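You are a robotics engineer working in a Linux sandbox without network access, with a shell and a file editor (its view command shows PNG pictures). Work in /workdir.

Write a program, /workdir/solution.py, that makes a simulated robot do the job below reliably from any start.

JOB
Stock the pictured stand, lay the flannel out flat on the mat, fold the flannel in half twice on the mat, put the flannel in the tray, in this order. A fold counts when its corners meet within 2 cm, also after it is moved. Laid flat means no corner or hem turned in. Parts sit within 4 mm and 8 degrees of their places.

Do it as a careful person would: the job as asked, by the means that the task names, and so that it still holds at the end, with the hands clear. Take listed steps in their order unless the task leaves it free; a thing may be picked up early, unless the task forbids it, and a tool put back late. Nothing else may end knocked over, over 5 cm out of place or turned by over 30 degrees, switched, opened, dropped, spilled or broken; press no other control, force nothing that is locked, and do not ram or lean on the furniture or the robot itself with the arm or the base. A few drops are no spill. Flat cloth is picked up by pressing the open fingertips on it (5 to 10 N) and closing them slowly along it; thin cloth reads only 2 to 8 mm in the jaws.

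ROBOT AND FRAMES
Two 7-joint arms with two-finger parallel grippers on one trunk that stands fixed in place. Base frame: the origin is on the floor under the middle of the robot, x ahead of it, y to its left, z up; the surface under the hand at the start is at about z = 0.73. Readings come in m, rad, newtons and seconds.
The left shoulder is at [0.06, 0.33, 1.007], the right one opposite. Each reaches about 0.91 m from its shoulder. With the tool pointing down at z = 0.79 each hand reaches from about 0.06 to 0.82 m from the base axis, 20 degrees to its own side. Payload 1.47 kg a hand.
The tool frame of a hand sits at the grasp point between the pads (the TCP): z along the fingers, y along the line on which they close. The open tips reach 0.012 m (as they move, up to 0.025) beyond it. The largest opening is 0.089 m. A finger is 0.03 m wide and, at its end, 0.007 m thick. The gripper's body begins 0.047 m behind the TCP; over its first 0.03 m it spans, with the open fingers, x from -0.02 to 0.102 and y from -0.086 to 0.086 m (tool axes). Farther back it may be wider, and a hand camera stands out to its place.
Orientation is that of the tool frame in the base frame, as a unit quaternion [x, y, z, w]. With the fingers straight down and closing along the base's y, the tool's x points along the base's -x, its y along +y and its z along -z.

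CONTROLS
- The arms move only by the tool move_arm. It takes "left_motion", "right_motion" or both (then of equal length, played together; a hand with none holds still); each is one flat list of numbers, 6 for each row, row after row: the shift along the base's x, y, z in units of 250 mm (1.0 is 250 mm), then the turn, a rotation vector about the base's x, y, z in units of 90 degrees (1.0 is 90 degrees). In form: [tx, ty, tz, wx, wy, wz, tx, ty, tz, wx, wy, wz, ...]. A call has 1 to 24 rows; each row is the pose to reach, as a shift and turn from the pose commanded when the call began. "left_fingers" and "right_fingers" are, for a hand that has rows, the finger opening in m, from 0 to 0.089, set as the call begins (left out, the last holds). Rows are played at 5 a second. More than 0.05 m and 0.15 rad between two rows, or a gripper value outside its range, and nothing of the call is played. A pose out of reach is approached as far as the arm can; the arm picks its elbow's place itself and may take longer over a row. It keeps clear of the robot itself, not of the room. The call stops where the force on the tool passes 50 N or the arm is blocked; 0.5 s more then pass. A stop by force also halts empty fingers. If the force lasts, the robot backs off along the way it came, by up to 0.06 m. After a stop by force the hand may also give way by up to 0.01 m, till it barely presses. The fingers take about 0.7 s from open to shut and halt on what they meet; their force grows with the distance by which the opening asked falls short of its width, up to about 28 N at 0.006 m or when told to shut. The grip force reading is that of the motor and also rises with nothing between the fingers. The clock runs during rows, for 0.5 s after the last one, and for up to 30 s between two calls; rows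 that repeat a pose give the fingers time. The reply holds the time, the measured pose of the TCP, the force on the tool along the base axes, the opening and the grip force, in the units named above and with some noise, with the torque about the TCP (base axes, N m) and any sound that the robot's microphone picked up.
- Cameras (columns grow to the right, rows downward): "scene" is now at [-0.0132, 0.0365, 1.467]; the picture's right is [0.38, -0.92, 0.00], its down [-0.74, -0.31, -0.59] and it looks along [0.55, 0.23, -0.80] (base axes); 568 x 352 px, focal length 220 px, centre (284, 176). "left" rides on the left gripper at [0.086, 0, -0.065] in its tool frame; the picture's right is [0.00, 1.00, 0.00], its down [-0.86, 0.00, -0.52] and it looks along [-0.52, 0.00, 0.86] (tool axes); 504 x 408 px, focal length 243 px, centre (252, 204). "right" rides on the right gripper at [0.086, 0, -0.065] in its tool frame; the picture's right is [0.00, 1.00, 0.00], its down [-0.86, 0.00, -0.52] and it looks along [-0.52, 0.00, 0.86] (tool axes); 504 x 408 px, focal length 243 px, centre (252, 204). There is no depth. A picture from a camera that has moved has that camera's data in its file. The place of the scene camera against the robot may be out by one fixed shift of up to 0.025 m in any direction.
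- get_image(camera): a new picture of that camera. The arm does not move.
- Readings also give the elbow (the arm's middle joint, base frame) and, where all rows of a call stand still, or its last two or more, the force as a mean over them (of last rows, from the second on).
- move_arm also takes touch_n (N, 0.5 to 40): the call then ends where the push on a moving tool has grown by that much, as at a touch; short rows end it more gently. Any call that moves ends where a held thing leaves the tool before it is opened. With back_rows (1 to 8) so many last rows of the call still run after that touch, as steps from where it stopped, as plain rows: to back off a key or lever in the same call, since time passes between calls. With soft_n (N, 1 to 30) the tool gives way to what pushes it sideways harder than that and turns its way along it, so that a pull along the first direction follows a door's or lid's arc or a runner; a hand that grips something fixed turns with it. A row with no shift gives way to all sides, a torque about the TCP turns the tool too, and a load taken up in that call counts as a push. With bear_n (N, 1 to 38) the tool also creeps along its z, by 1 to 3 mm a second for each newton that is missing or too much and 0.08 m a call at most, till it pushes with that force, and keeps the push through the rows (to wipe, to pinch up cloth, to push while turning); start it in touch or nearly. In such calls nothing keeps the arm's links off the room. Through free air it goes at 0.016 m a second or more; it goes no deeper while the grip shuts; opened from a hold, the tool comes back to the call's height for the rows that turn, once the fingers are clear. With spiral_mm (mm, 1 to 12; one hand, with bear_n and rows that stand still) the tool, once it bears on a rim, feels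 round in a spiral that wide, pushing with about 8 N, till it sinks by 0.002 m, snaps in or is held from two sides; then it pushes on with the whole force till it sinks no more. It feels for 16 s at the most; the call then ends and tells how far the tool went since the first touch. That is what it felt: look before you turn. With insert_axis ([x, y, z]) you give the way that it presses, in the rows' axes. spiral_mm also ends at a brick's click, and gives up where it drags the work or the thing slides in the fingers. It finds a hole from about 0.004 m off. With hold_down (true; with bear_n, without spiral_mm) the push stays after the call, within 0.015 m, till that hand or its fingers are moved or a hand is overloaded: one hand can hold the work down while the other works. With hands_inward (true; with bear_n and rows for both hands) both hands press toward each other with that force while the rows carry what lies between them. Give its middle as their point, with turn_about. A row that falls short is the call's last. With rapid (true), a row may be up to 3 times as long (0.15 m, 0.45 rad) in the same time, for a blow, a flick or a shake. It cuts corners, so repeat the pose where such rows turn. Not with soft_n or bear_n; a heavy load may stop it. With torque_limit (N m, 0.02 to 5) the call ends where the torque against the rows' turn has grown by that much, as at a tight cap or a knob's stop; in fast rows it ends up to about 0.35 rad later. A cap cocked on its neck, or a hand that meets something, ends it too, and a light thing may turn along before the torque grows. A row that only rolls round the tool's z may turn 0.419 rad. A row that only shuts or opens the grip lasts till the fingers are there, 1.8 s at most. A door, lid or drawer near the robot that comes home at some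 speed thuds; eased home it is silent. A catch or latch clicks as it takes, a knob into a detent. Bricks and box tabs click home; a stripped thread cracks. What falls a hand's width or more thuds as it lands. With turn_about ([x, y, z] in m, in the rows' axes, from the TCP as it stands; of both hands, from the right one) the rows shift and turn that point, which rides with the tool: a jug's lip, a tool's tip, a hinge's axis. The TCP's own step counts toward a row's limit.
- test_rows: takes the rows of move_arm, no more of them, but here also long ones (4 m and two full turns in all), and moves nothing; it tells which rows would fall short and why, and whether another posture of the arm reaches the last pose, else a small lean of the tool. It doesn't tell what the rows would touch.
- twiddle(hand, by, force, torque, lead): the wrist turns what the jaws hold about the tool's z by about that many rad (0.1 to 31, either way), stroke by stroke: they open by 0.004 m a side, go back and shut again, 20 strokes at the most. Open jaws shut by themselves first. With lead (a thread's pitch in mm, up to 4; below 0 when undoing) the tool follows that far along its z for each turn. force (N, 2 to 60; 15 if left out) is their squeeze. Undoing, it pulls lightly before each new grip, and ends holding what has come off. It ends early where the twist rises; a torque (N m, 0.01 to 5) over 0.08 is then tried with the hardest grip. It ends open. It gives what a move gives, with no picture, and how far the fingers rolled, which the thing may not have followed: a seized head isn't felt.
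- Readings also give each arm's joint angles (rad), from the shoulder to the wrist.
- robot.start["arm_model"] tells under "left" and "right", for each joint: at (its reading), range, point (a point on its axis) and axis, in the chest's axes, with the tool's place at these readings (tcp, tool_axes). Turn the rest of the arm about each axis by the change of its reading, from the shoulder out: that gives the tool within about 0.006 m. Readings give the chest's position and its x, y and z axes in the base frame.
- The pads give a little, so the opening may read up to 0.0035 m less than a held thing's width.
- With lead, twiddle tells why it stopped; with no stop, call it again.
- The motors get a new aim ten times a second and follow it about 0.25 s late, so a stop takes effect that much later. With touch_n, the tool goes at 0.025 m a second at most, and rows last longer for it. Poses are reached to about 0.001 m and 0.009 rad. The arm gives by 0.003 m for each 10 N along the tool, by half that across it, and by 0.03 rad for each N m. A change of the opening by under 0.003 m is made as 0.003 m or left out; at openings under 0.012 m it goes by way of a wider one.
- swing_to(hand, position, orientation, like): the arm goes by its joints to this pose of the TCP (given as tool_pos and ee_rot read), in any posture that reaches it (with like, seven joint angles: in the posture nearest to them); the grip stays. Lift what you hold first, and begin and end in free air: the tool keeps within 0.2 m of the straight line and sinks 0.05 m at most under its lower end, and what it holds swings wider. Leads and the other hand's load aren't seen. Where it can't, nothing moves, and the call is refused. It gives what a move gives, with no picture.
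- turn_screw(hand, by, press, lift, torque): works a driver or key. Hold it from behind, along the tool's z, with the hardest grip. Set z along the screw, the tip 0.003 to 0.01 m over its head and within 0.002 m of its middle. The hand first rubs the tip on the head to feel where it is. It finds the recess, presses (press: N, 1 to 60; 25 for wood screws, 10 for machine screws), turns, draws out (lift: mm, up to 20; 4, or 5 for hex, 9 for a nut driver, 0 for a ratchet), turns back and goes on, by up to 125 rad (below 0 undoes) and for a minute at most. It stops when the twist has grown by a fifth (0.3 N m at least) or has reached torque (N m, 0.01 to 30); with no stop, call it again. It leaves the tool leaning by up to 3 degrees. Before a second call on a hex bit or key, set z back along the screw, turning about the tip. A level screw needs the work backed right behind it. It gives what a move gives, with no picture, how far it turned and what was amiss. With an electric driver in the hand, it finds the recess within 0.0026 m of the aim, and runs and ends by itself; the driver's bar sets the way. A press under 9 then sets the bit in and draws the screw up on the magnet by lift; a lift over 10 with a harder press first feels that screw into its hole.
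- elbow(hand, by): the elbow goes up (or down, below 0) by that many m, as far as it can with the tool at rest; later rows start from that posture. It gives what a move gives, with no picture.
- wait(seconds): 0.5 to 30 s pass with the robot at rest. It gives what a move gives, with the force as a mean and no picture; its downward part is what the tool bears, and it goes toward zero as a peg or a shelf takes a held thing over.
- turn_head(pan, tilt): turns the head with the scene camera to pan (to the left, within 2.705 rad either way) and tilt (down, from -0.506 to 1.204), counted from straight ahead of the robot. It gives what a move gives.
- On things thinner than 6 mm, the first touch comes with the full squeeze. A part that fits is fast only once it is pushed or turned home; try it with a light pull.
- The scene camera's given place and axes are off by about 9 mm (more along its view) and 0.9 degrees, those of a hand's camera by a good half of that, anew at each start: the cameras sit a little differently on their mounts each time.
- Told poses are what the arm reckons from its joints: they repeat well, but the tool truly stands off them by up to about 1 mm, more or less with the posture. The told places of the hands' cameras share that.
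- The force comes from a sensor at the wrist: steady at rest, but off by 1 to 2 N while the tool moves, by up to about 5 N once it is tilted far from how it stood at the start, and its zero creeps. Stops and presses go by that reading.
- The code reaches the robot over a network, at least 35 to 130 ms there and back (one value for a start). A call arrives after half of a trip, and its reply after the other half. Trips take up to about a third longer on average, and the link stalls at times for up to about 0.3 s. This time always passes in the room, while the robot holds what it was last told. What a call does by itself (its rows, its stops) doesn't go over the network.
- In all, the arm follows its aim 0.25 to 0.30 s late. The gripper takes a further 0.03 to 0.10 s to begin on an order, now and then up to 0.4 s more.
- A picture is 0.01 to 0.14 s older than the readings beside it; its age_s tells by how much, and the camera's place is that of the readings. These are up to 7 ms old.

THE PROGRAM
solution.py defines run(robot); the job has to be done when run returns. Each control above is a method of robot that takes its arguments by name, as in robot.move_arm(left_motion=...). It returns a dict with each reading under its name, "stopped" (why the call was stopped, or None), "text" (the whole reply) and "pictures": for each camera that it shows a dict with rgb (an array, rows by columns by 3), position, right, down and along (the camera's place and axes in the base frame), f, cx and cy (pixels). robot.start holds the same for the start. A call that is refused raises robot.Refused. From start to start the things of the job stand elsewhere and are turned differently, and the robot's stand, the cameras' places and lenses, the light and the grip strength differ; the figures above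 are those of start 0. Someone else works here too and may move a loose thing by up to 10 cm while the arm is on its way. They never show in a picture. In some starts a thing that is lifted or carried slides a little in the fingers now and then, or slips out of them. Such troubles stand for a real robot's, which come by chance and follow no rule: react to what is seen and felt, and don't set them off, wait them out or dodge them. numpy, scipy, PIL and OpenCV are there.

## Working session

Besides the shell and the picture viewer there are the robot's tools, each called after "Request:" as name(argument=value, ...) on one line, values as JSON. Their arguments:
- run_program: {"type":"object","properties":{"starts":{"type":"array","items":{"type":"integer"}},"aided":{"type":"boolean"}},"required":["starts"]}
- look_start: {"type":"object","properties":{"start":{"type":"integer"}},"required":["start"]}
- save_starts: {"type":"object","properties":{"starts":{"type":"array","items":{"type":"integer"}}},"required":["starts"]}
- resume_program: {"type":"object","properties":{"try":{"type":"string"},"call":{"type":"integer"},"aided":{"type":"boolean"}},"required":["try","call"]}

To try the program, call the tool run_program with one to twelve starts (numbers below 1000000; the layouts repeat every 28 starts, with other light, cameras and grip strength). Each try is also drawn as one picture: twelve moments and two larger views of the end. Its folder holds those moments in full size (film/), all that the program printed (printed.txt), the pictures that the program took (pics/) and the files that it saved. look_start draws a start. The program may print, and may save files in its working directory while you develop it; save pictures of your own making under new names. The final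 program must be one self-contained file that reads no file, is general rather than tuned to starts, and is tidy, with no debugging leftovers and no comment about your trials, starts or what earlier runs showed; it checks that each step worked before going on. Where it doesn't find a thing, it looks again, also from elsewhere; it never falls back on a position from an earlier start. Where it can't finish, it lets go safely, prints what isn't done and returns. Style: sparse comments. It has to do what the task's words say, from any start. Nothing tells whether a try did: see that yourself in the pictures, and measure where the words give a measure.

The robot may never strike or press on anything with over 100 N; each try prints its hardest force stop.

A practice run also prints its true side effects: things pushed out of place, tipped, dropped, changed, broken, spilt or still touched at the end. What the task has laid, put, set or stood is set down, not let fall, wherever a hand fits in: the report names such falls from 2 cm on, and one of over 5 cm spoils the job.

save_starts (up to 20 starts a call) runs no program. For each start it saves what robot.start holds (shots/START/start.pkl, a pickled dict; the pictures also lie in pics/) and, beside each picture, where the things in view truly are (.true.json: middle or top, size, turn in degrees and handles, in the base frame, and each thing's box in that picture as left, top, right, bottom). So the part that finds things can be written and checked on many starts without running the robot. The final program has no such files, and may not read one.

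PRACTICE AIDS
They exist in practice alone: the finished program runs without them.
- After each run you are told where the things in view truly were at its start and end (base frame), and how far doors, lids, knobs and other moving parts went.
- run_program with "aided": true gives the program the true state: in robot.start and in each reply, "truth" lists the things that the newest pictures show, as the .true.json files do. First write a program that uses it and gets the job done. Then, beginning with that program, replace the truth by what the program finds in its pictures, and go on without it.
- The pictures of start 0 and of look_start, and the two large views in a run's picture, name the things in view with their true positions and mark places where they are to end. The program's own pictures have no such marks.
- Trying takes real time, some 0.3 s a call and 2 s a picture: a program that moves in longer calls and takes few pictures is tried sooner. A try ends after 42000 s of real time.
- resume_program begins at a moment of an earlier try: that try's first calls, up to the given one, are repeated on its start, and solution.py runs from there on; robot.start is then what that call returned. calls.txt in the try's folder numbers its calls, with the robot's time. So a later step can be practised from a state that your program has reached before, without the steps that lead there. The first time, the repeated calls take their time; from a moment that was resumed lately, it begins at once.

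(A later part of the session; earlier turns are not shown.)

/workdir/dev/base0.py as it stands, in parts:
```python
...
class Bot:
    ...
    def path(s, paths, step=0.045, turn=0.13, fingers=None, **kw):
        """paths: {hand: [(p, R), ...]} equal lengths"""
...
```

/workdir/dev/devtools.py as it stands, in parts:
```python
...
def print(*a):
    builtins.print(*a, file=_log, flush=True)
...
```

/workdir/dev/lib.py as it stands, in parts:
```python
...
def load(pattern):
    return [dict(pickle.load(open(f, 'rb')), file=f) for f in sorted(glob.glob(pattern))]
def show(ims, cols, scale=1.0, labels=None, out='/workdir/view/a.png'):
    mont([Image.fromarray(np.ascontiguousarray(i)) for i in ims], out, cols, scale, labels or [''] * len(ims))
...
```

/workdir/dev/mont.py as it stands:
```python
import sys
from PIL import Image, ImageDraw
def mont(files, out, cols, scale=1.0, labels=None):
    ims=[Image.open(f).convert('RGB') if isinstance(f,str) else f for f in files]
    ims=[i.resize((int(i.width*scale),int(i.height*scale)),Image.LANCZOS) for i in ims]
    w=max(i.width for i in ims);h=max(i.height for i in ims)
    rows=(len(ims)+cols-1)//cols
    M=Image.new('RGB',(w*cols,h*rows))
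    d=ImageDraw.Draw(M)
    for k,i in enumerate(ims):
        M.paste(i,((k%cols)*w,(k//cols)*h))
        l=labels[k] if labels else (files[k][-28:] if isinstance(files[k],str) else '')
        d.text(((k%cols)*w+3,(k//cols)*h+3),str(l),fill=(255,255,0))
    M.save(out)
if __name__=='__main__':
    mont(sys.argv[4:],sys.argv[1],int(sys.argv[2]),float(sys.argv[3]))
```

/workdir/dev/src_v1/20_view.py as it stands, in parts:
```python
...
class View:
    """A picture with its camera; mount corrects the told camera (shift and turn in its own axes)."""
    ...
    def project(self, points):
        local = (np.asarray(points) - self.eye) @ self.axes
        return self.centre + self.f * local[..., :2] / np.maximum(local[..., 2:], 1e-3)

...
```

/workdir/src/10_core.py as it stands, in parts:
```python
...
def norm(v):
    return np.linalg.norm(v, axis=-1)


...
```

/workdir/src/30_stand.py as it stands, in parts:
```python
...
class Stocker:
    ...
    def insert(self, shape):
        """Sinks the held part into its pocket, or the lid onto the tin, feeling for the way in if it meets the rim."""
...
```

```bash
cd /workdir && grep -n "passed its limit" -B2 runs/019_start22/trace.txt | cut -c1-620 | head -20; ls runs/019_start22 runs/019_start22/film | head -80
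```

```text
95-95 dbghang<debug_look<lay get_image right 
96-96 carry<lay<spread move_arm t=176.3 {} | l [0.3098, 0.3789, 0.8002] F[2.3, -0.6, 9.1] g0.0029/5.0 J[-0.1, -0.3, -0.0, 2.8, -0.1, 0.8, 1.5] | r [0.3015, 0.0739, 0.7899] F[-0.2, -0.1, -0.4] g0.0017/26.1 J[0.5, 0.3, 0.6, 2.2, -0.3, 0.6, -0.3] 
97:97 carry<lay<spread move_arm t=177.6 {} | l [0.3012, 0.3859, 0.802] F[1.2, -1.4, -0.6] g0.0029/5.0 J[-0.1, -0.5, -0.2, 3.0, 0.1, 0.6, 1.2] | r [0.2889, 0.0756, 0.7787] F[-1.6, 1.3, -0.2] g0.0017/26.0 J[0.5, 0.4, 0.6, 2.3, -0.3, 0.6, -0.3] ['stopped in row 4 (left hand): the force on the tool passed its limit at 67 N (the readings are from after the stop); the commanded pose is now the measured one']
--
146-146 dbghang<debug_look<lay get_image right 
147-147 carry<lay<spread move_arm t=265.6 {} | l [0.3068, 0.38, 0.7954] F[0.3, 0.2, -0.2] g0.0029/3.3 J[-0.1, -0.2, -0.1, 2.8, -0.1, 0.8, 1.5] | r [0.3005, 0.0722, 0.7899] F[0.1, 0.4, -0.2] g0.0029/5.7 J[1.1, 0.3, -0.1, 2.2, 0.0, 0.6, 2.6] 
148:148 carry<lay<spread move_arm t=267.2 {} | l [0.2957, 0.3857, 0.7924] F[0.1, -4.0, 5.3] g0.0023/25.5 J[-0.1, -0.4, -0.2, 3.0, 0.0, 0.5, 1.2] | r [0.2818, 0.0724, 0.7694] F[1.0, 1.4, 0.2] g0.0029/5.2 J[1.1, 0.3, -0.1, 2.3, 0.0, 0.5, 2.6] ['stopped in row 6 (left hand): the force on the tool passed its limit at 62 N (the readings are from after the stop); the commanded pose is now the measured one']
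--
196-196 dbghang<debug_look<lay get_image right 
197-197 carry<lay<spread move_arm t=353.7 {} | l [0.3049, 0.382, 0.7918] F[-0.3, 0.2, -0.5] g0.0029/7.4 J[-0.0, -0.2, -0.2, 2.8, -0.2, 0.7, 1.6] | r [0.2991, 0.0698, 0.7877] F[0.4, 0.2, -0.2] g0.0029/5.3 J[1.0, 0.3, 0.0, 2.3, -0.0, 0.6, 2.6] 
198:198 carry<lay<spread move_arm t=355.4 {} | l [0.2996, 0.382, 0.79] F[9.92, -4.04, 48.43] g0.0029/7.0 J[-0.0, -0.4, -0.1, 3.0, -0.3, 0.6, 1.7] | r [0.2779, 0.0704, 0.7649] F[-0.18, -0.18, -0.24] g0.0029/5.4 J[1.0, 0.3, 0.0, 2.3, -0.0, 0.5, 2.7] ['stopped in row 6 (left hand): the force on the tool passed its limit at 52 N (the readings are from after the stop); the commanded pose is now the measured one']
--
275-275 dbglaid<debug_look<lay get_image right 
276-276 release<lay<spread move_arm t=488.7 {'left_fingers': 0.028, 'right_fingers': 0.028} | l [0.2923, 0.382, 0.7826] F[0.02, 0.13, -0.67] g0.0281/0.1 J[-0.1, -0.3, -0.0, 3.0, -0.2, 0.6, 1.6] | r [0.2771, 0.07, 0.7637] F[0.17, -0.06, -0.13] g0.0281/0.0 J[0.8, 0.3, 0.2, 2.3, -0.1, 0.5, 2.7] 
277:277 carry<release<lay move_arm t=490.0 {} | l [0.2932, 0.3816, 0.7794] F[1.2, -0.7, 1.9] g0.0316/0.1 J[-0.1, -0.3, -0.0, 2.9, -0.2, 0.6, 1.6] | r [0.2746, 0.0695, 0.7633] F[0.1, -0.2, -0.2] g0.0281/0.1 J[0.9, 0.3, 0.2, 2.3, -0.1, 0.5, 2.7] ['stopped in row 4 (left hand): the force on the tool passed its limit at 60 N (the readings are from after the stop); the commanded pose is now the measured one']
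runs/019_start22:
calls.txt
film
film.png
log.txt
p003_left_survey.pkl
p004_right_survey.pkl
p006_left_survey.pkl
p007_right_survey.pkl
p009_left_survey.pkl
p010_right_survey.pkl
p012_left_survey.pkl
p013_right_survey.pkl
p015_left_survey.pkl
p016_right_survey.pkl
p022_right_view_of.pkl
p025_right_slide_tray.pkl
p034_right_view_of.pkl
p039_left_view_of.pkl
p042_left_view_of.pkl
p053_left_push_leaflet.pkl
p062_left_view_of.pkl
p065_left_view_of.pkl
p070_right_take.pkl
p082_left_take.pkl
p094_left_dbghang.pkl
p095_right_dbghang.pkl
p106_left_view_of.pkl
p109_left_view_of.pkl
p112_left_view_of.pkl
p115_left_view_of.pkl
p118_left_take.pkl
p133_right_take.pkl
p145_left_dbghang.pkl
p146_right_dbghang.pkl
p161_left_view_of.pkl
p164_left_view_of.pkl
p167_left_take.pkl
p179_right_take.pkl
p195_left_dbghang.pkl
p196_right_dbghang.pkl
p208_left_view_of.pkl
p214_right_take.pkl
p225_left_take.pkl
p228_left_take.pkl
p241_left_view_of.pkl
p247_right_take.pkl
p258_left_take.pkl
p270_left_dbghang.pkl
p271_right_dbghang.pkl
p274_left_dbglaid.pkl
p275_right_dbglaid.pkl
pics
printed.txt
solution.py
trace.txt

runs/019_start22/film:
00_0s.png
01_30s.png
02_48s.png
03_74s.png
04_106s.png
05_136s.png
06_168s.png
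07_209s.png
08_266s.png
09_339s.png
10_400s.png
11_492s.png
```

View /workdir/runs/019_start22/film.png

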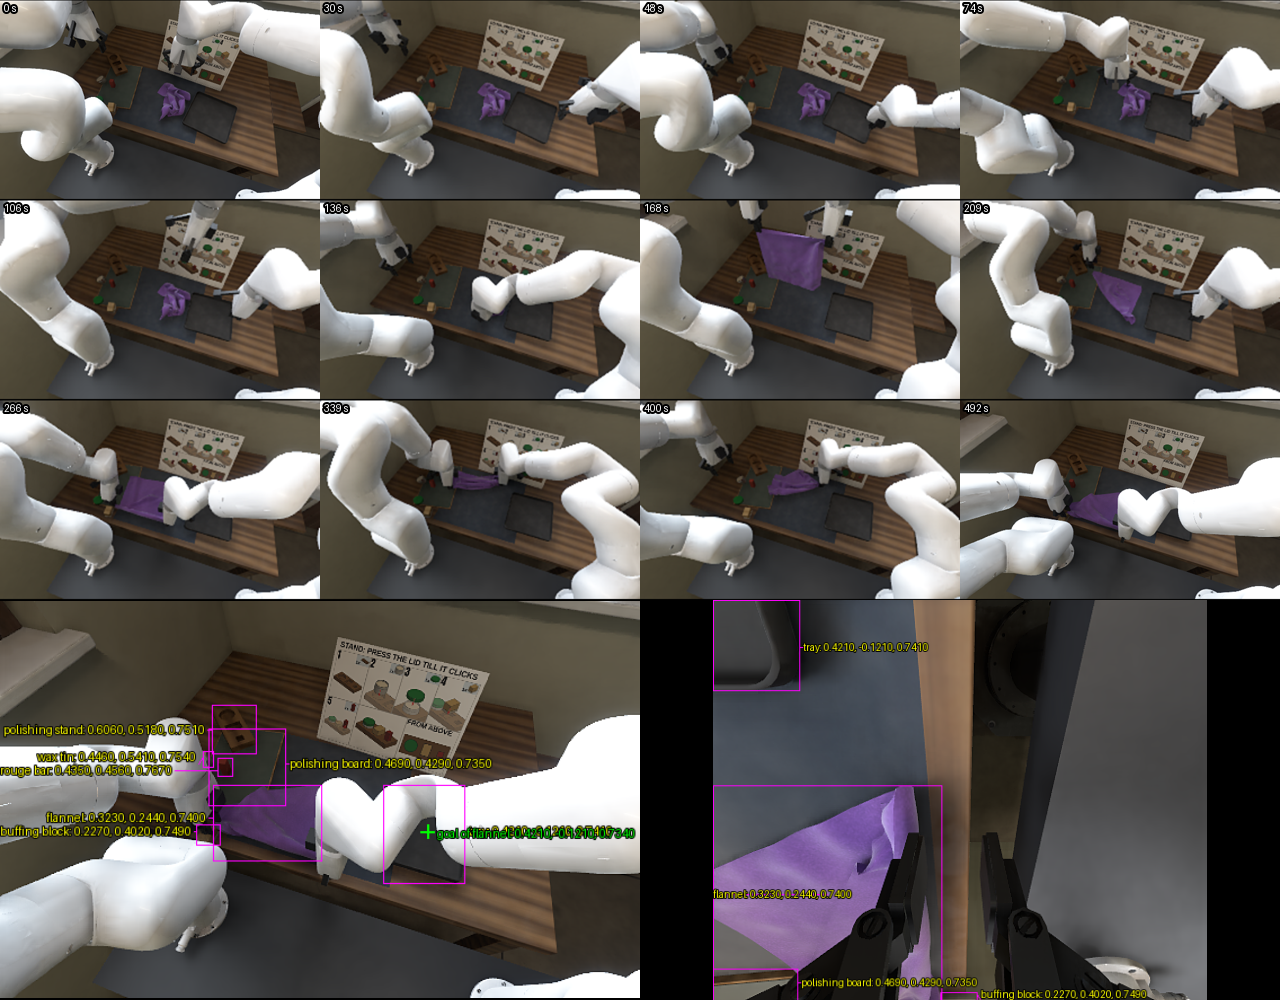

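```bash
cd /workdir && cat dev/pm.py; cat dev/zoom.py; ls runs/019_start7/*.pkl runs/019_start6/*.pkl | xargs -n1 basename | tr '\n' ' '
```

```text
import sys,pickle
from PIL import Image
sys.path.insert(0,'/workdir/dev')
from mont import mont
fs=sys.argv[3:]
mont([Image.fromarray(pickle.load(open(f,'rb'))['rgb']) for f in fs],'/workdir/view/a.png',int(sys.argv[1]),float(sys.argv[2]),[f.split('/',1)[1][:-4] for f in fs])
"""zoom.py half zoom run...: close-ups round the fingertips, one row per hand"""
import sys; sys.path.insert(0,'/workdir/dev')
from lib import *
half=int(sys.argv[1]); px=int(sys.argv[2]); tags=sys.argv[3].split(','); ims=[];lab=[]
for r in sys.argv[4:]:
    r=glob.glob('runs/%s*'%r)[0]
    for h in HANDS:
        for t in tags:
            ps=load(r+'/p*_%s_dbg%s.pkl'%(h,t))
            im=cv2.resize(ps[0]['rgb'][258-half:258+half,252-half:252+half],(px,px),interpolation=cv2.INTER_CUBIC) if ps else np.zeros((px,px,3),np.uint8)
            ims.append(im); lab.append('%s %s %s'%(r[5:8],h[0],t))
show(ims,len(tags),1,lab)
p003_left_survey.pkl p004_right_survey.pkl p006_left_survey.pkl p007_right_survey.pkl p009_left_survey.pkl p010_right_survey.pkl p012_left_survey.pkl p013_right_survey.pkl p015_left_survey.pkl p016_right_survey.pkl p022_right_view_of.pkl p025_right_slide_tray.pkl p034_right_view_of.pkl p039_left_view_of.pkl p044_right_take.pkl p055_left_take.pkl p067_left_dbghang.pkl p068_right_dbghang.pkl p071_left_dbglaid.pkl p072_right_dbglaid.pkl p080_left_view_of.pkl p083_left_view_of.pkl p086_left_take.pkl p089_left_take.pkl p092_left_view_of.pkl p095_left_view_of.pkl p100_right_take.pkl p111_left_take.pkl p123_left_dbghang.pkl p124_right_dbghang.pkl p127_left_dbglaid.pkl p128_right_dbglaid.pkl p136_left_view_of.pkl p141_right_take.pkl p152_left_take.pkl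 p162_left_fold.pkl p163_right_fold.pkl p165_left_dbgover.pkl p166_right_dbgover.pkl p174_left_view_of.pkl p180_right_take.pkl p192_left_take.pkl p203_left_fold.pkl p204_right_fold.pkl p206_left_dbgover.pkl p207_right_dbgover.pkl p216_left_view_of.pkl p219_right_view_of.pkl p225_right_take.pkl p237_left_take.pkl p249_left_stow.pkl p250_right_stow.pkl p252_left_dbgin.pkl p253_right_dbgin.pkl p265_right_view_of.pkl p003_left_survey.pkl p004_right_survey.pkl p006_left_survey.pkl p007_right_survey.pkl p009_left_survey.pkl p010_right_survey.pkl p012_left_survey.pkl p013_right_survey.pkl p015_left_survey.pkl p016_right_survey.pkl p022_right_view_of.pkl p025_right_slide_tray.pkl p034_right_view_of.pkl p039_left_view_of.pkl p042_left_view_of.pkl p047_right_take.pkl p058_left_take.pkl p070_left_dbghang.pkl p071_right_dbghang.pkl p074_left_dbglaid.pkl p075_right_dbglaid.pkl p083_left_view_of.pkl p086_left_view_of.pkl p089_left_take.pkl p104_right_take.pkl p116_left_dbghang.pkl p117_right_dbghang.pkl p120_left_dbglaid.pkl p121_right_dbglaid.pkl p130_left_view_of.pkl p135_right_take.pkl p146_left_take.pkl p157_left_fold.pkl p158_right_fold.pkl p160_left_dbgover.pkl p161_right_dbgover.pkl p169_left_view_of.pkl p175_right_take.pkl p187_left_take.pkl p190_left_take.pkl p203_left_view_of.pkl 
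```

```bash
cd /workdir && R=runs/019_start6; python3 dev/pm.py 4 0.9 $R/p071* $R/p072* $R/p086* $R/p111* $R/p127* $R/p128* $R/p141* $R/p152* $R/p162* $R/p165* $R/p166* $R/p180* $R/p192* $R/p203* $R/p206* $R/p207* $R/p225* $R/p237* $R/p252* $R/p265*
```

```text
(no output)
```

View /workdir/view/a.png

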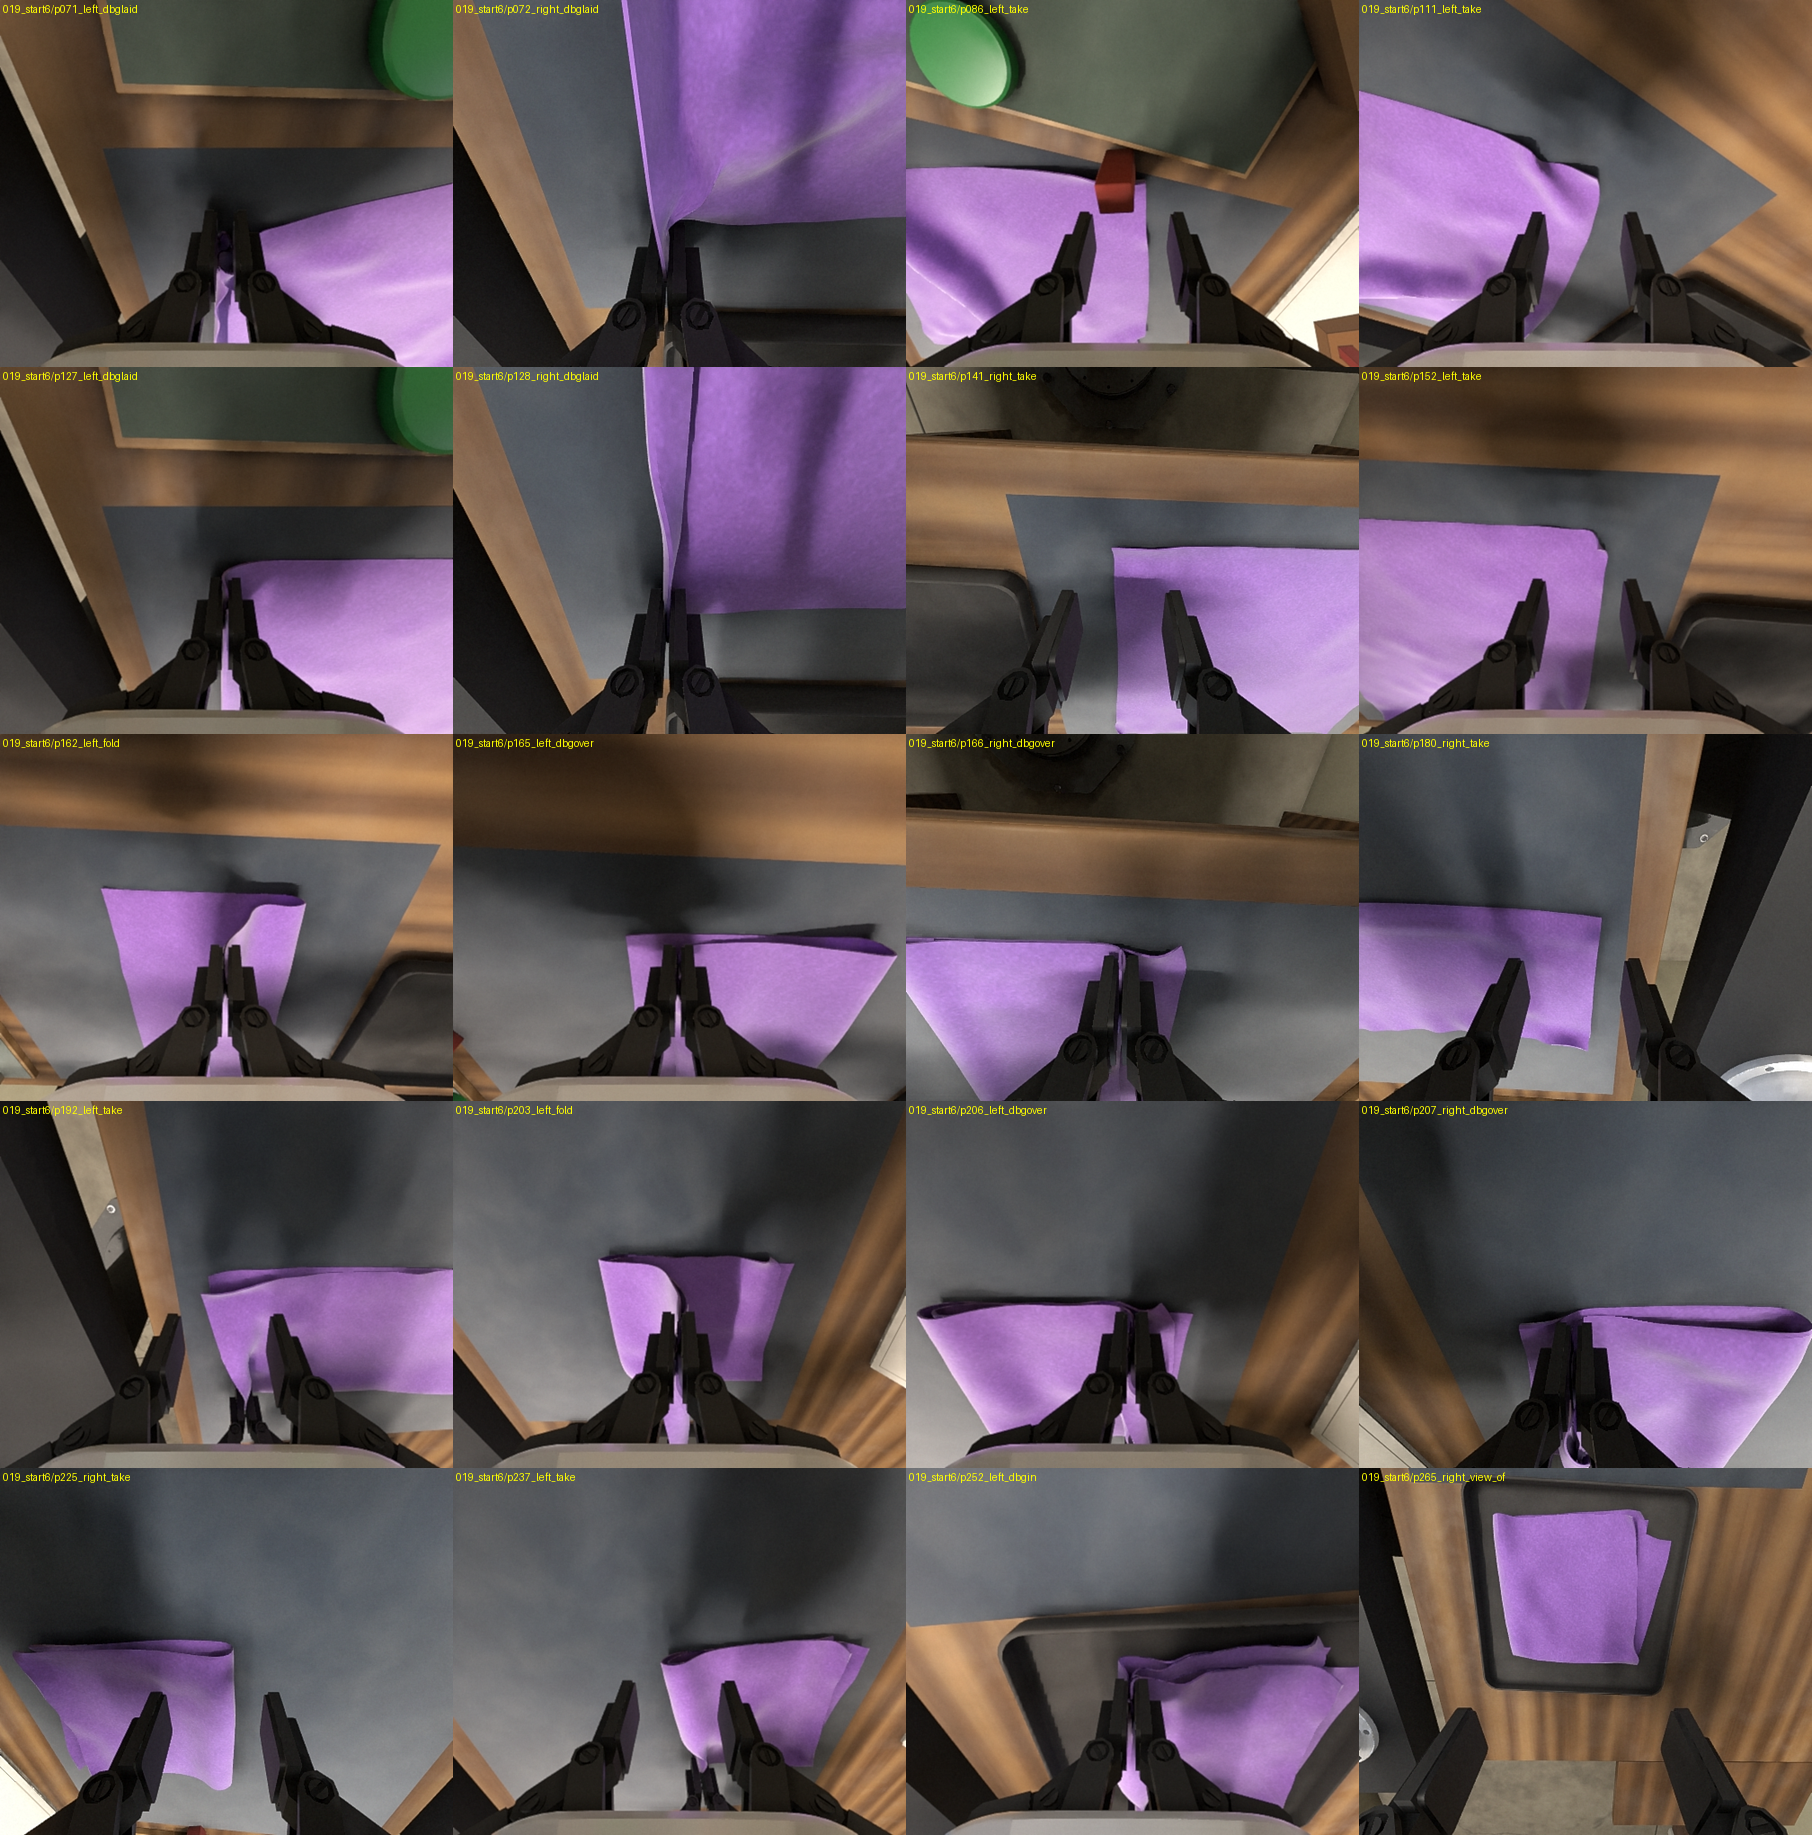

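```bash
cd /workdir && cat dev/lib.py | head -40; cat > dev/corners.py <<'EOF'
"""corners.py half px cols files...: close-ups of true corners seen in pictures"""
import sys; sys.path.insert(0,'/workdir/dev')
from lib import *
half=float(sys.argv[1]); px=int(sys.argv[2]); cols=int(sys.argv[3]); ims=[];lab=[]
for f in sys.argv[4:]:
    p=pickle.load(open(f,'rb')); v=View(p,np.zeros(6)); t=p['truth'].get('flannel')
    if not t: continue
    c=np.array(t['own_corners']); d=norm(c-v.eye); 
    px2=v.project(c); ok=(px2[:,0]>10)&(px2[:,0]<494)&(px2[:,1]>10)&(px2[:,1]<340)&(d<.22)
    if not ok.any(): continue
    k=np.argmin(np.where(ok,d,9))
    if c[k,2]<float(os.environ.get('ZMIN',0))+.73: continue
    h=int(half/d[k]*v.f)
    im=cv2.getRectSubPix(p['rgb'],(2*h,2*h),tuple(map(float,px2[k])))
    im=cv2.resize(im,(px,px),interpolation=cv2.INTER_CUBIC)
    for j in range(4):
        q=(px2[j]-px2[k])*px/2/h+px/2
        cv2.circle(im,tuple(q.round().astype(int).tolist()),3,(255,255,0),1)
    ims.append(im); lab.append('%s %s c%d z%d'%(f.split('/')[1][9:],f.split('/')[2][:6],k,(c[k,2]-.73)*1000))
show(ims,cols,1,lab)
EOF
ZMIN=0.008 python3 dev/corners.py 0.05 250 7 runs/019_start{0,2,3,6,7,10,14,60}/p*_take.pkl runs/019_start{2,7,14}/p*_fold.pkl
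```

```text
"""Loads src/*.py into this namespace for offline work."""
import glob, pickle, sys, time
for _f in sorted(glob.glob('/workdir/src/*.py')):
    exec(compile(open(_f).read(), _f, 'exec'))
np.set_printoptions(precision=4, suppress=True, linewidth=200)
from PIL import Image
sys.path.insert(0, '/workdir/dev')
from mont import mont
def load(pattern):
    return [dict(pickle.load(open(f, 'rb')), file=f) for f in sorted(glob.glob(pattern))]
def show(ims, cols, scale=1.0, labels=None, out='/workdir/view/a.png'):
    mont([Image.fromarray(np.ascontiguousarray(i)) for i in ims], out, cols, scale, labels or [''] * len(ims))
NAMES = {'stand': 'polishing stand', 'tin': 'wax tin', 'lid': 'wax tin lid', 'block': 'buffing block', 'rouge': 'rouge bar', 'board': 'polishing board'}
def overlay(view, things, half=60, zoom=3, centre=None, ):
    c = view.project(things[0].p if centre is None else centre).round()
    im = cv2.resize(cv2.getRectSubPix(view.rgb, (2 * half + 1, 2 * half + 1), tuple(c)), None, fx=zoom, fy=zoom, interpolation=cv2.INTER_CUBIC)
    for t in things:
        for q in t.edges_in(view)[1]:
            q = (q - c + half + .5) * zoom - .5
            cv2.circle(im, (int(round(q[0] * 8)), int(round(q[1] * 8))), 8, (0, 255, 255), -1, cv2.LINE_AA, 3)
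    return im
def tilt_deg(t): return np.degrees(np.arccos(np.clip(t.axis[2], -1, 1)))
def yaw_deg(t): return np.degrees(angle_of(t.rot.apply([1, 0, 0])))
def layout(s):
    import json
    T = {}
    for f in glob.glob('/workdir/shots/%d/**/*.true.json' % (s % 28), recursive=True):
        t = json.load(open(f)); t = t if isinstance(t, list) else t.get('things', t)
        T.update({x['name']: x for x in t})
    return T
def against_truth(t): return ""
import re
def mount_of(run):
    t = open(run + '/log.txt').read()
    return [np.array(eval(x)) for x in re.findall(r"array\((\[[^]]*\])\)", t[t.index('wall'):].split('\n')[0])]
def views_of(run, pattern):
    m = mount_of(run); out = []
    for p in load(run + '/' + pattern):
        h = 'right' if '_right_' in p['file'] else 'left'
        v = View(p, m[h == 'right'], p['state'][h + '_finger_gap']); v.truth = p['truth']; v.state = p['state']; v.file = p['file']Traceback (most recent call last):
  File "/workdir/dev/corners.py", line 12, in <module>
    if c[k,2]<float(os.environ.get('ZMIN',0))+.73: continue
                    ^^
NameError: name 'os' is not defined. Did you mean: 'ok'? Or did you forget to import 'os'?
```

```bash
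cd /workdir && sed -i 's/^import sys;/import sys, os;/' dev/corners.py && ZMIN=0.008 python3 dev/corners.py 0.05 250 7 runs/019_start{0,2,3,6,7,10,14,60}/p*_take.pkl runs/019_start{2,7,14}/p*_fold.pkl; python3 -c "
import pickle;p=pickle.load(open('/workdir/runs/019_start6/p152_left_take.pkl','rb'));print(p['truth']['flannel'])"
```

```text
{'name': 'flannel', 'centre': [0.442, 0.214, 0.732], 'corners': [[0.274, 0.372, 0.733], [0.274, 0.074, 0.739], [0.608, 0.062, 0.731], [0.609, 0.383, 0.733]], 'top_z': 0.755, 'own_corners': [[0.274, 0.074, 0.739], [0.274, 0.372, 0.733], [0.609, 0.383, 0.733], [0.596, 0.057, 0.741]], 'lies_open': 0.97}
```

View /workdir/view/a.png

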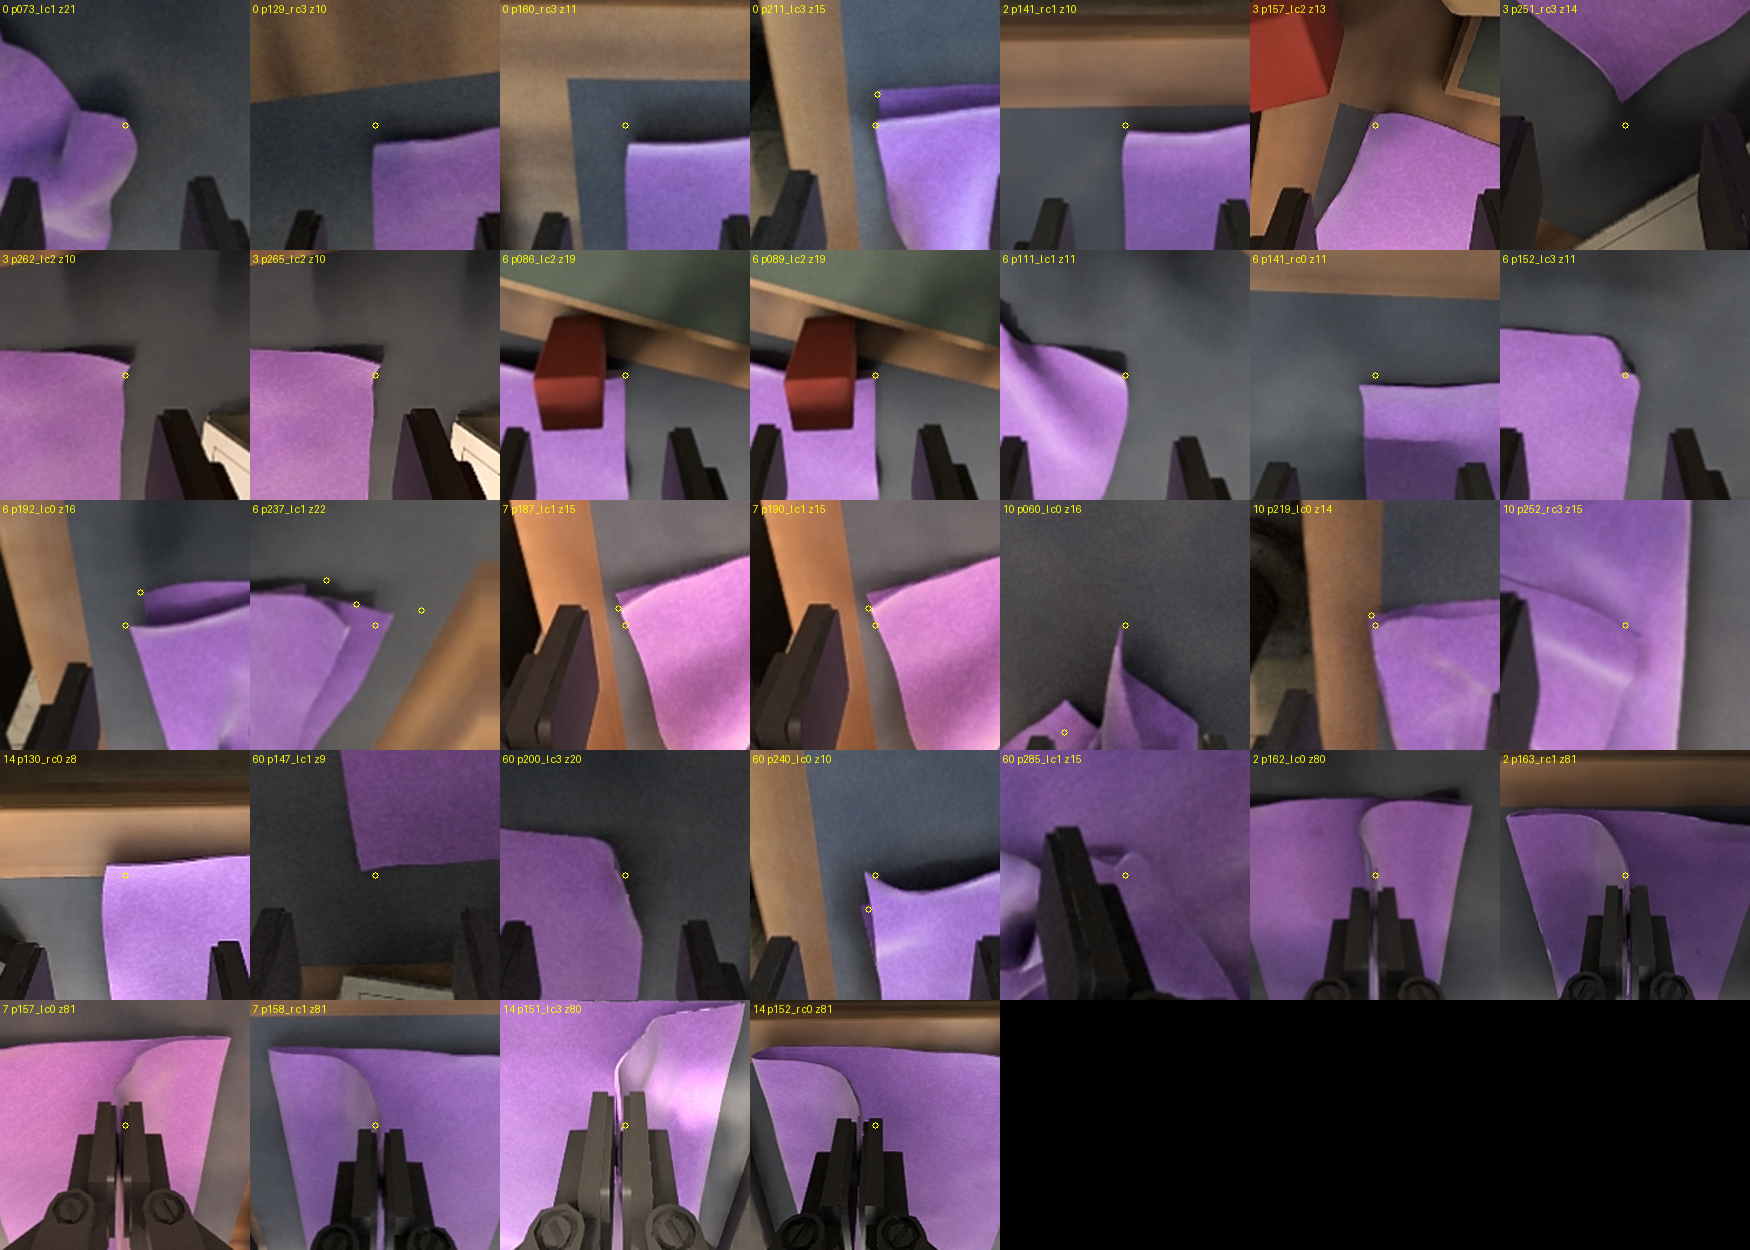

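```bash
cd /workdir && cat dev/lab.py; cat dev/build.sh; sed -n '1,60p' src/25_shape.py; sed -n '128,136p' runs/019_start7/trace.txt | cut -c1-200; sed -n '128,134p' runs/019_start7/calls.txt | cut -c1-160
```

```text
import re
RUN = int(os.path.basename(os.getcwd())[:3])
def lab(robot, source):
    rig = Rig(Spy(robot)); bench = Bench(rig)
    t = open('/workdir/runs/%s/log.txt' % source).read()
    for h, x in zip(HANDS, re.findall(r"array\((\[[^]]*\])\)", t[t.index('wall'):].split('\n')[0])): rig.mount[h] = np.array(eval(x))
    import glob
    T = {}
    for f in sorted(glob.glob('/workdir/runs/%s/p*survey.pkl' % source)): T.update(pickle.load(open(f, 'rb'))['truth'])
    def th(shape, t, dy=0): return Thing(shape, np.array(t.get('centre', t.get('top')), float), turned(np.radians(t['yaw'] + dy)))
    bench.note(th(MAT, T['mat'], 90)); bench.note(th(TRAY, T['tray'])); bench.note(th(LEAFLET, T['leaflet'], 90))
    bench.note(th(BOARD, T['polishing board'], 90)); bench.note(th(STAND, T['polishing stand']))
    bench.wall = bench[MAT].p[1] + 0.6
    print('wall', 0.6, rig.mount)
    return rig, bench
def corners(): return np.array(TRUTH['flannel']['own_corners'])
def snap(rig, tag, hands=HANDS):
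    def call():
        for h in hands: rig.look(h)
    call.__code__ = call.__code__.replace(co_name='dbg' + tag)
    call()
    out = []
    for h in hands:
        q = rig.pose(h); tips = q.point([0, 0, .0255]); c = corners(); k = np.argmin(norm(c - tips))
        out.append('%s c%d d%s z%.1f F%.1f Mx%.2f g%.1f' % (h[0], k, np.round((c[k] - vec(tips[:2], TABLE)) * 1000).astype(int).tolist(), (tips[2] - TABLE) * 1000, rig.force(h)[2],
                   q.rot.inv().apply(rig.now[h + '_moment'])[0], rig.gap(h) * 1000))
    print('%-7s' % tag, ' | '.join(out))
def each(rig, shifts, fingers=None, rest=0, **options):
    """One call with a finger opening for each hand."""
    tracks = rig.tracks({h: [rig.aim[h].moved(np.asarray(s, float))] for h, s in shifts.items()}, options.pop('step', .01), rest)
    call = {h + '_motion': rig.rows(h, t) for h, t in tracks.items()}
    if fingers: call.update({h + '_fingers': float(fingers[h]) for h in shifts})
    rig.now = rig.robot.move_arm(**call, **options)
    for h in shifts: rig.aim[h] = rig.pose(h) if options or rig.now['stopped'] else tracks[h][-1]

Grip = namedtuple("Grip", "hand corner inward along")
def grip_pose(g, depth, gap, outside=True, tilt=0, overlap=.012):
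    place = g.corner + g.inward * (depth - gap / 2) + g.along * overlap
    return Pose.by_point(vec(place, CLOTH_TOP), wrap(angle_of(g.along) + (0 if outside else PI), azimuth(g.hand, place) - PI), g.inward * tilt)
def wrench(rig, h): return vec(rig.force(h), rig.now[h + '_moment'])
def centre(rig, g, free):
    w = wrench(rig, g.hand) - free; f = w[:3]; m = w[3:] - np.cross(rig.pose(g.hand).rot.apply([0, 0, .0255]), f)
    return '%s F%.1f in%.1f al%.1f z%.1f' % (g.hand[0], f[2], 1000 * vec(-m[1], m[0]) @ g.inward / f[2], 1000 * vec(-m[1], m[0]) @ g.along / f[2], 1000 * (rig.pose(g.hand).point([0, 0, .0255])[2] - TABLE))
def corner_near(rig, hand, place, within=.04):
    o = Outline(rig.look(hand), place, .16)
    tips = [t for t in o.tips if norm(t.p - place) < within and t.angle < 2.1]
    p = min(tips, key=lambda t: norm(t.p - place)).p if tips else place
    c = corners(); k = np.argmin(norm(c[:, :2] - p))
    print('  corner', hand, bool(tips), 'moved', np.round((p - place) * 1000), 'true', k, np.round((c[k] - vec(p, TABLE)) * 1000))
    return p
def all_c(rig, tag, hands=HANDS):
    snap(rig, tag, hands); print('       ', cloth_truth())
def pinch2(rig, grips, poses, gap, anchor=1.0, steps=4, press=6, watch=False, sweep=()):
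    hands = list(poses)
    rig.move({h: [poses[h].moved(.004 * UP)] for h in hands}, step=.01, rest=2, fingers=gap)
    free = {h: wrench(rig, h) for h in hands}
    rig.stay(hands, 6, bear_n=press); print('  ', [centre(rig, g, free[g.hand]) for g in grips])
    for t in sweep:
        rig.move({g.hand: [Pose.by_point(rig.aim[g.hand].point([0, 0, .0255]), poses[g.hand].yaw, g.inward * t)] for g in grips}, rest=3, bear_n=press)
        print('  tilt', t, [centre(rig, g, free[g.hand]) for g in grips])
    if watch: snap(rig, 'press', hands)
    for k in range(1, steps + 1):
        each(rig, {g.hand: vec(g.inward * anchor * (gap - .012) / steps / 2, 0) for g in grips}, {h: gap + (.012 - gap) * k / steps for h in hands}, bear_n=press)
        print('  ', [centre(rig, g, free[g.hand]) for g in grips])
        if watch and k >= steps - 1: snap(rig, 'close%d' % (k - steps + 2), hands)
    rig.stay(hands, 2, fingers=0)
    if watch: snap(rig, 'shut', hands)
def fold2h(rig, bench, grips, targets, drag, depth, gap, layers, over=.004, watch=True, outside=(True, True), tilt=0, **pinch):
    poses = {g.hand: grip_pose(g, depth, gap, o, tilt) for g, o in zip(grips, outside)}
    for g in grips[::-1]: print('  travel', g.hand, poses[g.hand].p, poses[g.hand].yaw, bench.travel(g.hand, poses[g.hand].moved(.05 * UP), fingers=gap))
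    grips = [g._replace(corner=corner_near(rig, g.hand, g.corner, .025)) for g in grips]
    poses = {g.hand: grip_pose(g, depth, gap, o, tilt) for g, o in zip(grips, outside)}
    pinch2(rig, grips, poses, gap, watch=watch, **pinch)
    way = unit(sum(b - g.corner for g, b in zip(grips, targets)))
    starts = {h: rig.pose(h).point([0, 0, .0255])[:2] for h in HANDS}
    rig.move({h: [Pose.by_point(vec(starts[h] + way * .005, TABLE + .025), poses[h].yaw)] for h in HANDS}, step=.01, rest=1); all_c(rig, 'lift')
    if min(rig.gap(h) for h in HANDS) < .0008: return False
    ends = {g.hand: b - way * (drag + depth - over) + g.along * .012 for g, b in zip(grips, targets)}
    H = .07 + .01 * layers
    if drag:
        back = drag - .02
        rig.move({h: [Pose.by_point(vec(starts[h] - way * .02, TABLE + .05), poses[h].yaw), Pose.by_point(vec(starts[h] - way * back, TABLE + .06), poses[h].yaw)] for h in HANDS}, step=.025, rest=1)
    rig.move({h: [Pose.by_point(vec(starts[h] + way * (.07 - drag), TABLE + H), poses[h].yaw), Pose.by_point(vec(ends[h] - way * .08, TABLE + H), poses[h].yaw)] for h in HANDS}, step=.025, rest=2)
    targets = [corner_near(rig, g.hand, b - way * drag, .05) for g, b in zip(grips, targets)]
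    ends = {g.hand: b - way * (depth - over) + g.along * .012 for g, b in zip(grips, targets)}
    low = .003 + .003 * layers
    rig.move({h: [Pose.by_point(vec(ends[h] - way * a, TABLE + z), poses[h].yaw) for a, z in ((.03, .045), (.008, .02), (0, low + .003))] for h in HANDS}, step=.015, rest=2); all_c(rig, 'over')
    rig.stay(HANDS, 3, fingers=.028); snap(rig, 'open')
    rig.move({h: [Pose.by_point(vec(ends[h] + way * a, TABLE + z), poses[h].yaw) for a, z in ((.005, low + .002), (depth + .016, low))] for h in HANDS}, step=.006, rest=1); snap(rig, 'push')
    each(rig, {h: (0, 0, .05) for h in HANDS}, rest=2, step=.02); all_c(rig, 'up')
    return True
def box_of(o):
    c = o.box; near = np.argmin(c[:, 0] + np.roll(c[:, 0], -1))
    return np.roll(c, -near, 0)   # near left, near right, far right, far left
def G(hand, a, b, c): return Grip(hand, a, unit(b - a), unit(c - a))
#!/bin/bash
# build.sh            -> final program;  build.sh exp.py -> dev program
cd /workdir
if [ -z "$1" ]; then cat src/*.py > solution.py; else cat src/*.py dev/devtools.py "$@" > solution.py; fi
python3 -c "import ast;ast.parse(open('solution.py').read())"
# ---------------------------------------------------------------- rigid things

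def line(a, b, face, other_face, rounding=0.0, spacing=0.003):
    """Samples of an edge; each row holds a point, the tangent, the normals of the two faces and the rounding."""
    a, b = np.asarray(a, float), np.asarray(b, float)
    count = max(2, round(norm(b - a) / spacing))
    return np.array([vec(a + (b - a) * (k + 0.5) / count, unit(b - a), face, other_face, rounding) for k in range(count)])


def ring(z, radius, cap, wall=1.0, x=0.0):
    return np.array([vec(vec(x, 0) + radius * heading(a), z, left_of(heading(a)), 0, cap * UP, wall * heading(a), 0, 0)
                     for a in np.arange(0, 2 * PI, 0.003 / radius)])


def frame(z, size, cap, wall=1.0, x=0.0, **options):
    corners = np.array([[1, 1], [-1, 1], [-1, -1], [1, -1]]) * np.asarray(size) / 2 + [x, 0]
    return np.vstack([line(vec(a, z), vec(b, z), cap * UP, vec(wall * left_of(unit(a - b)), 0), **options)
                      for a, b in zip(corners, np.roll(corners, -1, 0))])


def posts(low, high, size, **options):
    return np.vstack([line(vec(corner * size / 2, low), vec(corner * size / 2, high), (corner[0], 0, 0), (0, corner[1], 0), **options)
                      for corner in grid((-1, 1), (-1, 1))])


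class Shape:
    """A box, disc or tent with the edges that pictures show of it; berth is the room that a hand leaves it."""

    def __init__(self, name, form, size, berth, *edges):
        self.name, self.form, self.size, self.berth, self.edges = name, form, np.array(size), berth, np.vstack(edges)


POCKET_X = {"tin": -0.056, "block": 0.009, "rouge": 0.0675}
POCKET_DEPTH = 0.014
STAND = Shape("stand", "box", (0.19, 0.08, 0.022), 0.0015,
              frame(0.011, (0.19, 0.08), 1, spacing=0.005), ring(0.011, 0.0265, 1, 0, POCKET_X["tin"]),
              frame(0.011, (0.0355, 0.0515), 1, 0, POCKET_X["block"]), frame(0.011, (0.0235, 0.0235), 1, 0, POCKET_X["rouge"]))
TIN = Shape("tin", "disc", (0.052, 0.052, 0.032), 0.003,
            ring(0.016, 0.0245, 1), ring(0.011, 0.023, 0, -1), ring(0.0083, 0.026, 0), ring(-0.0157, 0.0255, -1))
LID = Shape("lid", "disc", (0.055, 0.055, 0.011), 0.003, ring(0.0056, 0.0255, 1), ring(-0.0055, 0.027, -1))
BLOCK = Shape("block", "box", (0.034, 0.05, 0.038), 0.003,
              frame(0.0137, (0.0245, 0.0407), 1, rounding=0.004), posts(-0.008, 0.0137, (0.0245, 0.0407), rounding=0.004),
              frame(-0.019, (0.034, 0.0497), -1), frame(-0.011, (0.032, 0.05), 0))
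ROUGE = Shape("rouge", "box", (0.022, 0.022, 0.055), 0.003,
              frame(0.027, (0.0213, 0.0213), 1), frame(-0.027, (0.0213, 0.0213), -1), posts(-0.027, 0.027, (0.0213, 0.0213)))
BOARD = Shape("board", "box", (0.33, 0.21, 0.01), 0.001, frame(0.005, (0.33, 0.21), 1, spacing=0.005))
MAT = Shape("mat", "box", (0.41, 0.44, 0.0), 0.0, frame(0, (0.41, 0.44), 1, spacing=0.005))
TRAY = Shape("tray", "box", (0.235, 0.235, 0.022), 0.003, frame(0.011, (0.235, 0.235), 1, spacing=0.005))
LEAFLET = Shape("leaflet", "tent", (0.193, 0.42, 0.265), 0.009, frame(-0.1325, (0.193, 0.42), 1))
PARTS = (TIN, LID, BLOCK, ROUGE)


class Thing:
    """A shape with the place of its middle and its turn; score is the share of its edges that the pictures showed."""

    def __init__(self, shape, p, rot, score=0.0):
        self.shape, self.p, self.rot, self.score = shape, np.array(p, float), rot, score

    @property
    def axis(self):
128 can_play<travel<view_of test_rows  ['every row is in reach']
129 travel<view_of<spread move_arm t=215.5 {'left_fingers': 0.089} | l [0.4213, 0.2818, 1.071] F[0.13, -0.5, 0.36] g0.0884/0.0 J[-0.7, -0.5, 0.7, 2.1, 0.2, 1.4, 1.5] 
130 view_of<spread<run get_image left 
131 can_play<travel<park test_rows  ['every row is in reach']
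132 travel<park<take_both move_arm t=226.0 {} | l [0.3604, 0.5201, 0.9491] F[0.34, 0.55, -0.34] g0.0884/0.0 J[-0.8, -0.4, 0.2, 2.5, 0.1, 1.1, 0.7] 
133 can_play<travel<take test_rows  ['every row is in reach']
134 travel<take<<genexpr> move_arm t=230.3 {'right_fingers': 0.044} | r [0.2793, 0.1491, 0.8151] F[0.16, -0.24, 0.02] g0.0441/0.1 J[1.6, 0.4, -0.5, 2.0, 0.3, 0.8, -2.2] 
135 take<<genexpr><take_both get_image right 
136 press<take<<genexpr> move_arm t=232.4 {} | r [0.2817, 0.1447, 0.7616] F[0.2, -0.42, 0.27] g0.0441/0.0 J[1.6, 0.5, -0.5, 2.0, 0.4, 0.6, -2.3] 
128 212.2 s test_rows
129 215.5 s move_arm
130 215.5 s get_image
131 223.1 s test_rows
132 226.0 s move_arm
133 226.0 s test_rows
134 230.3 s move_arm
```

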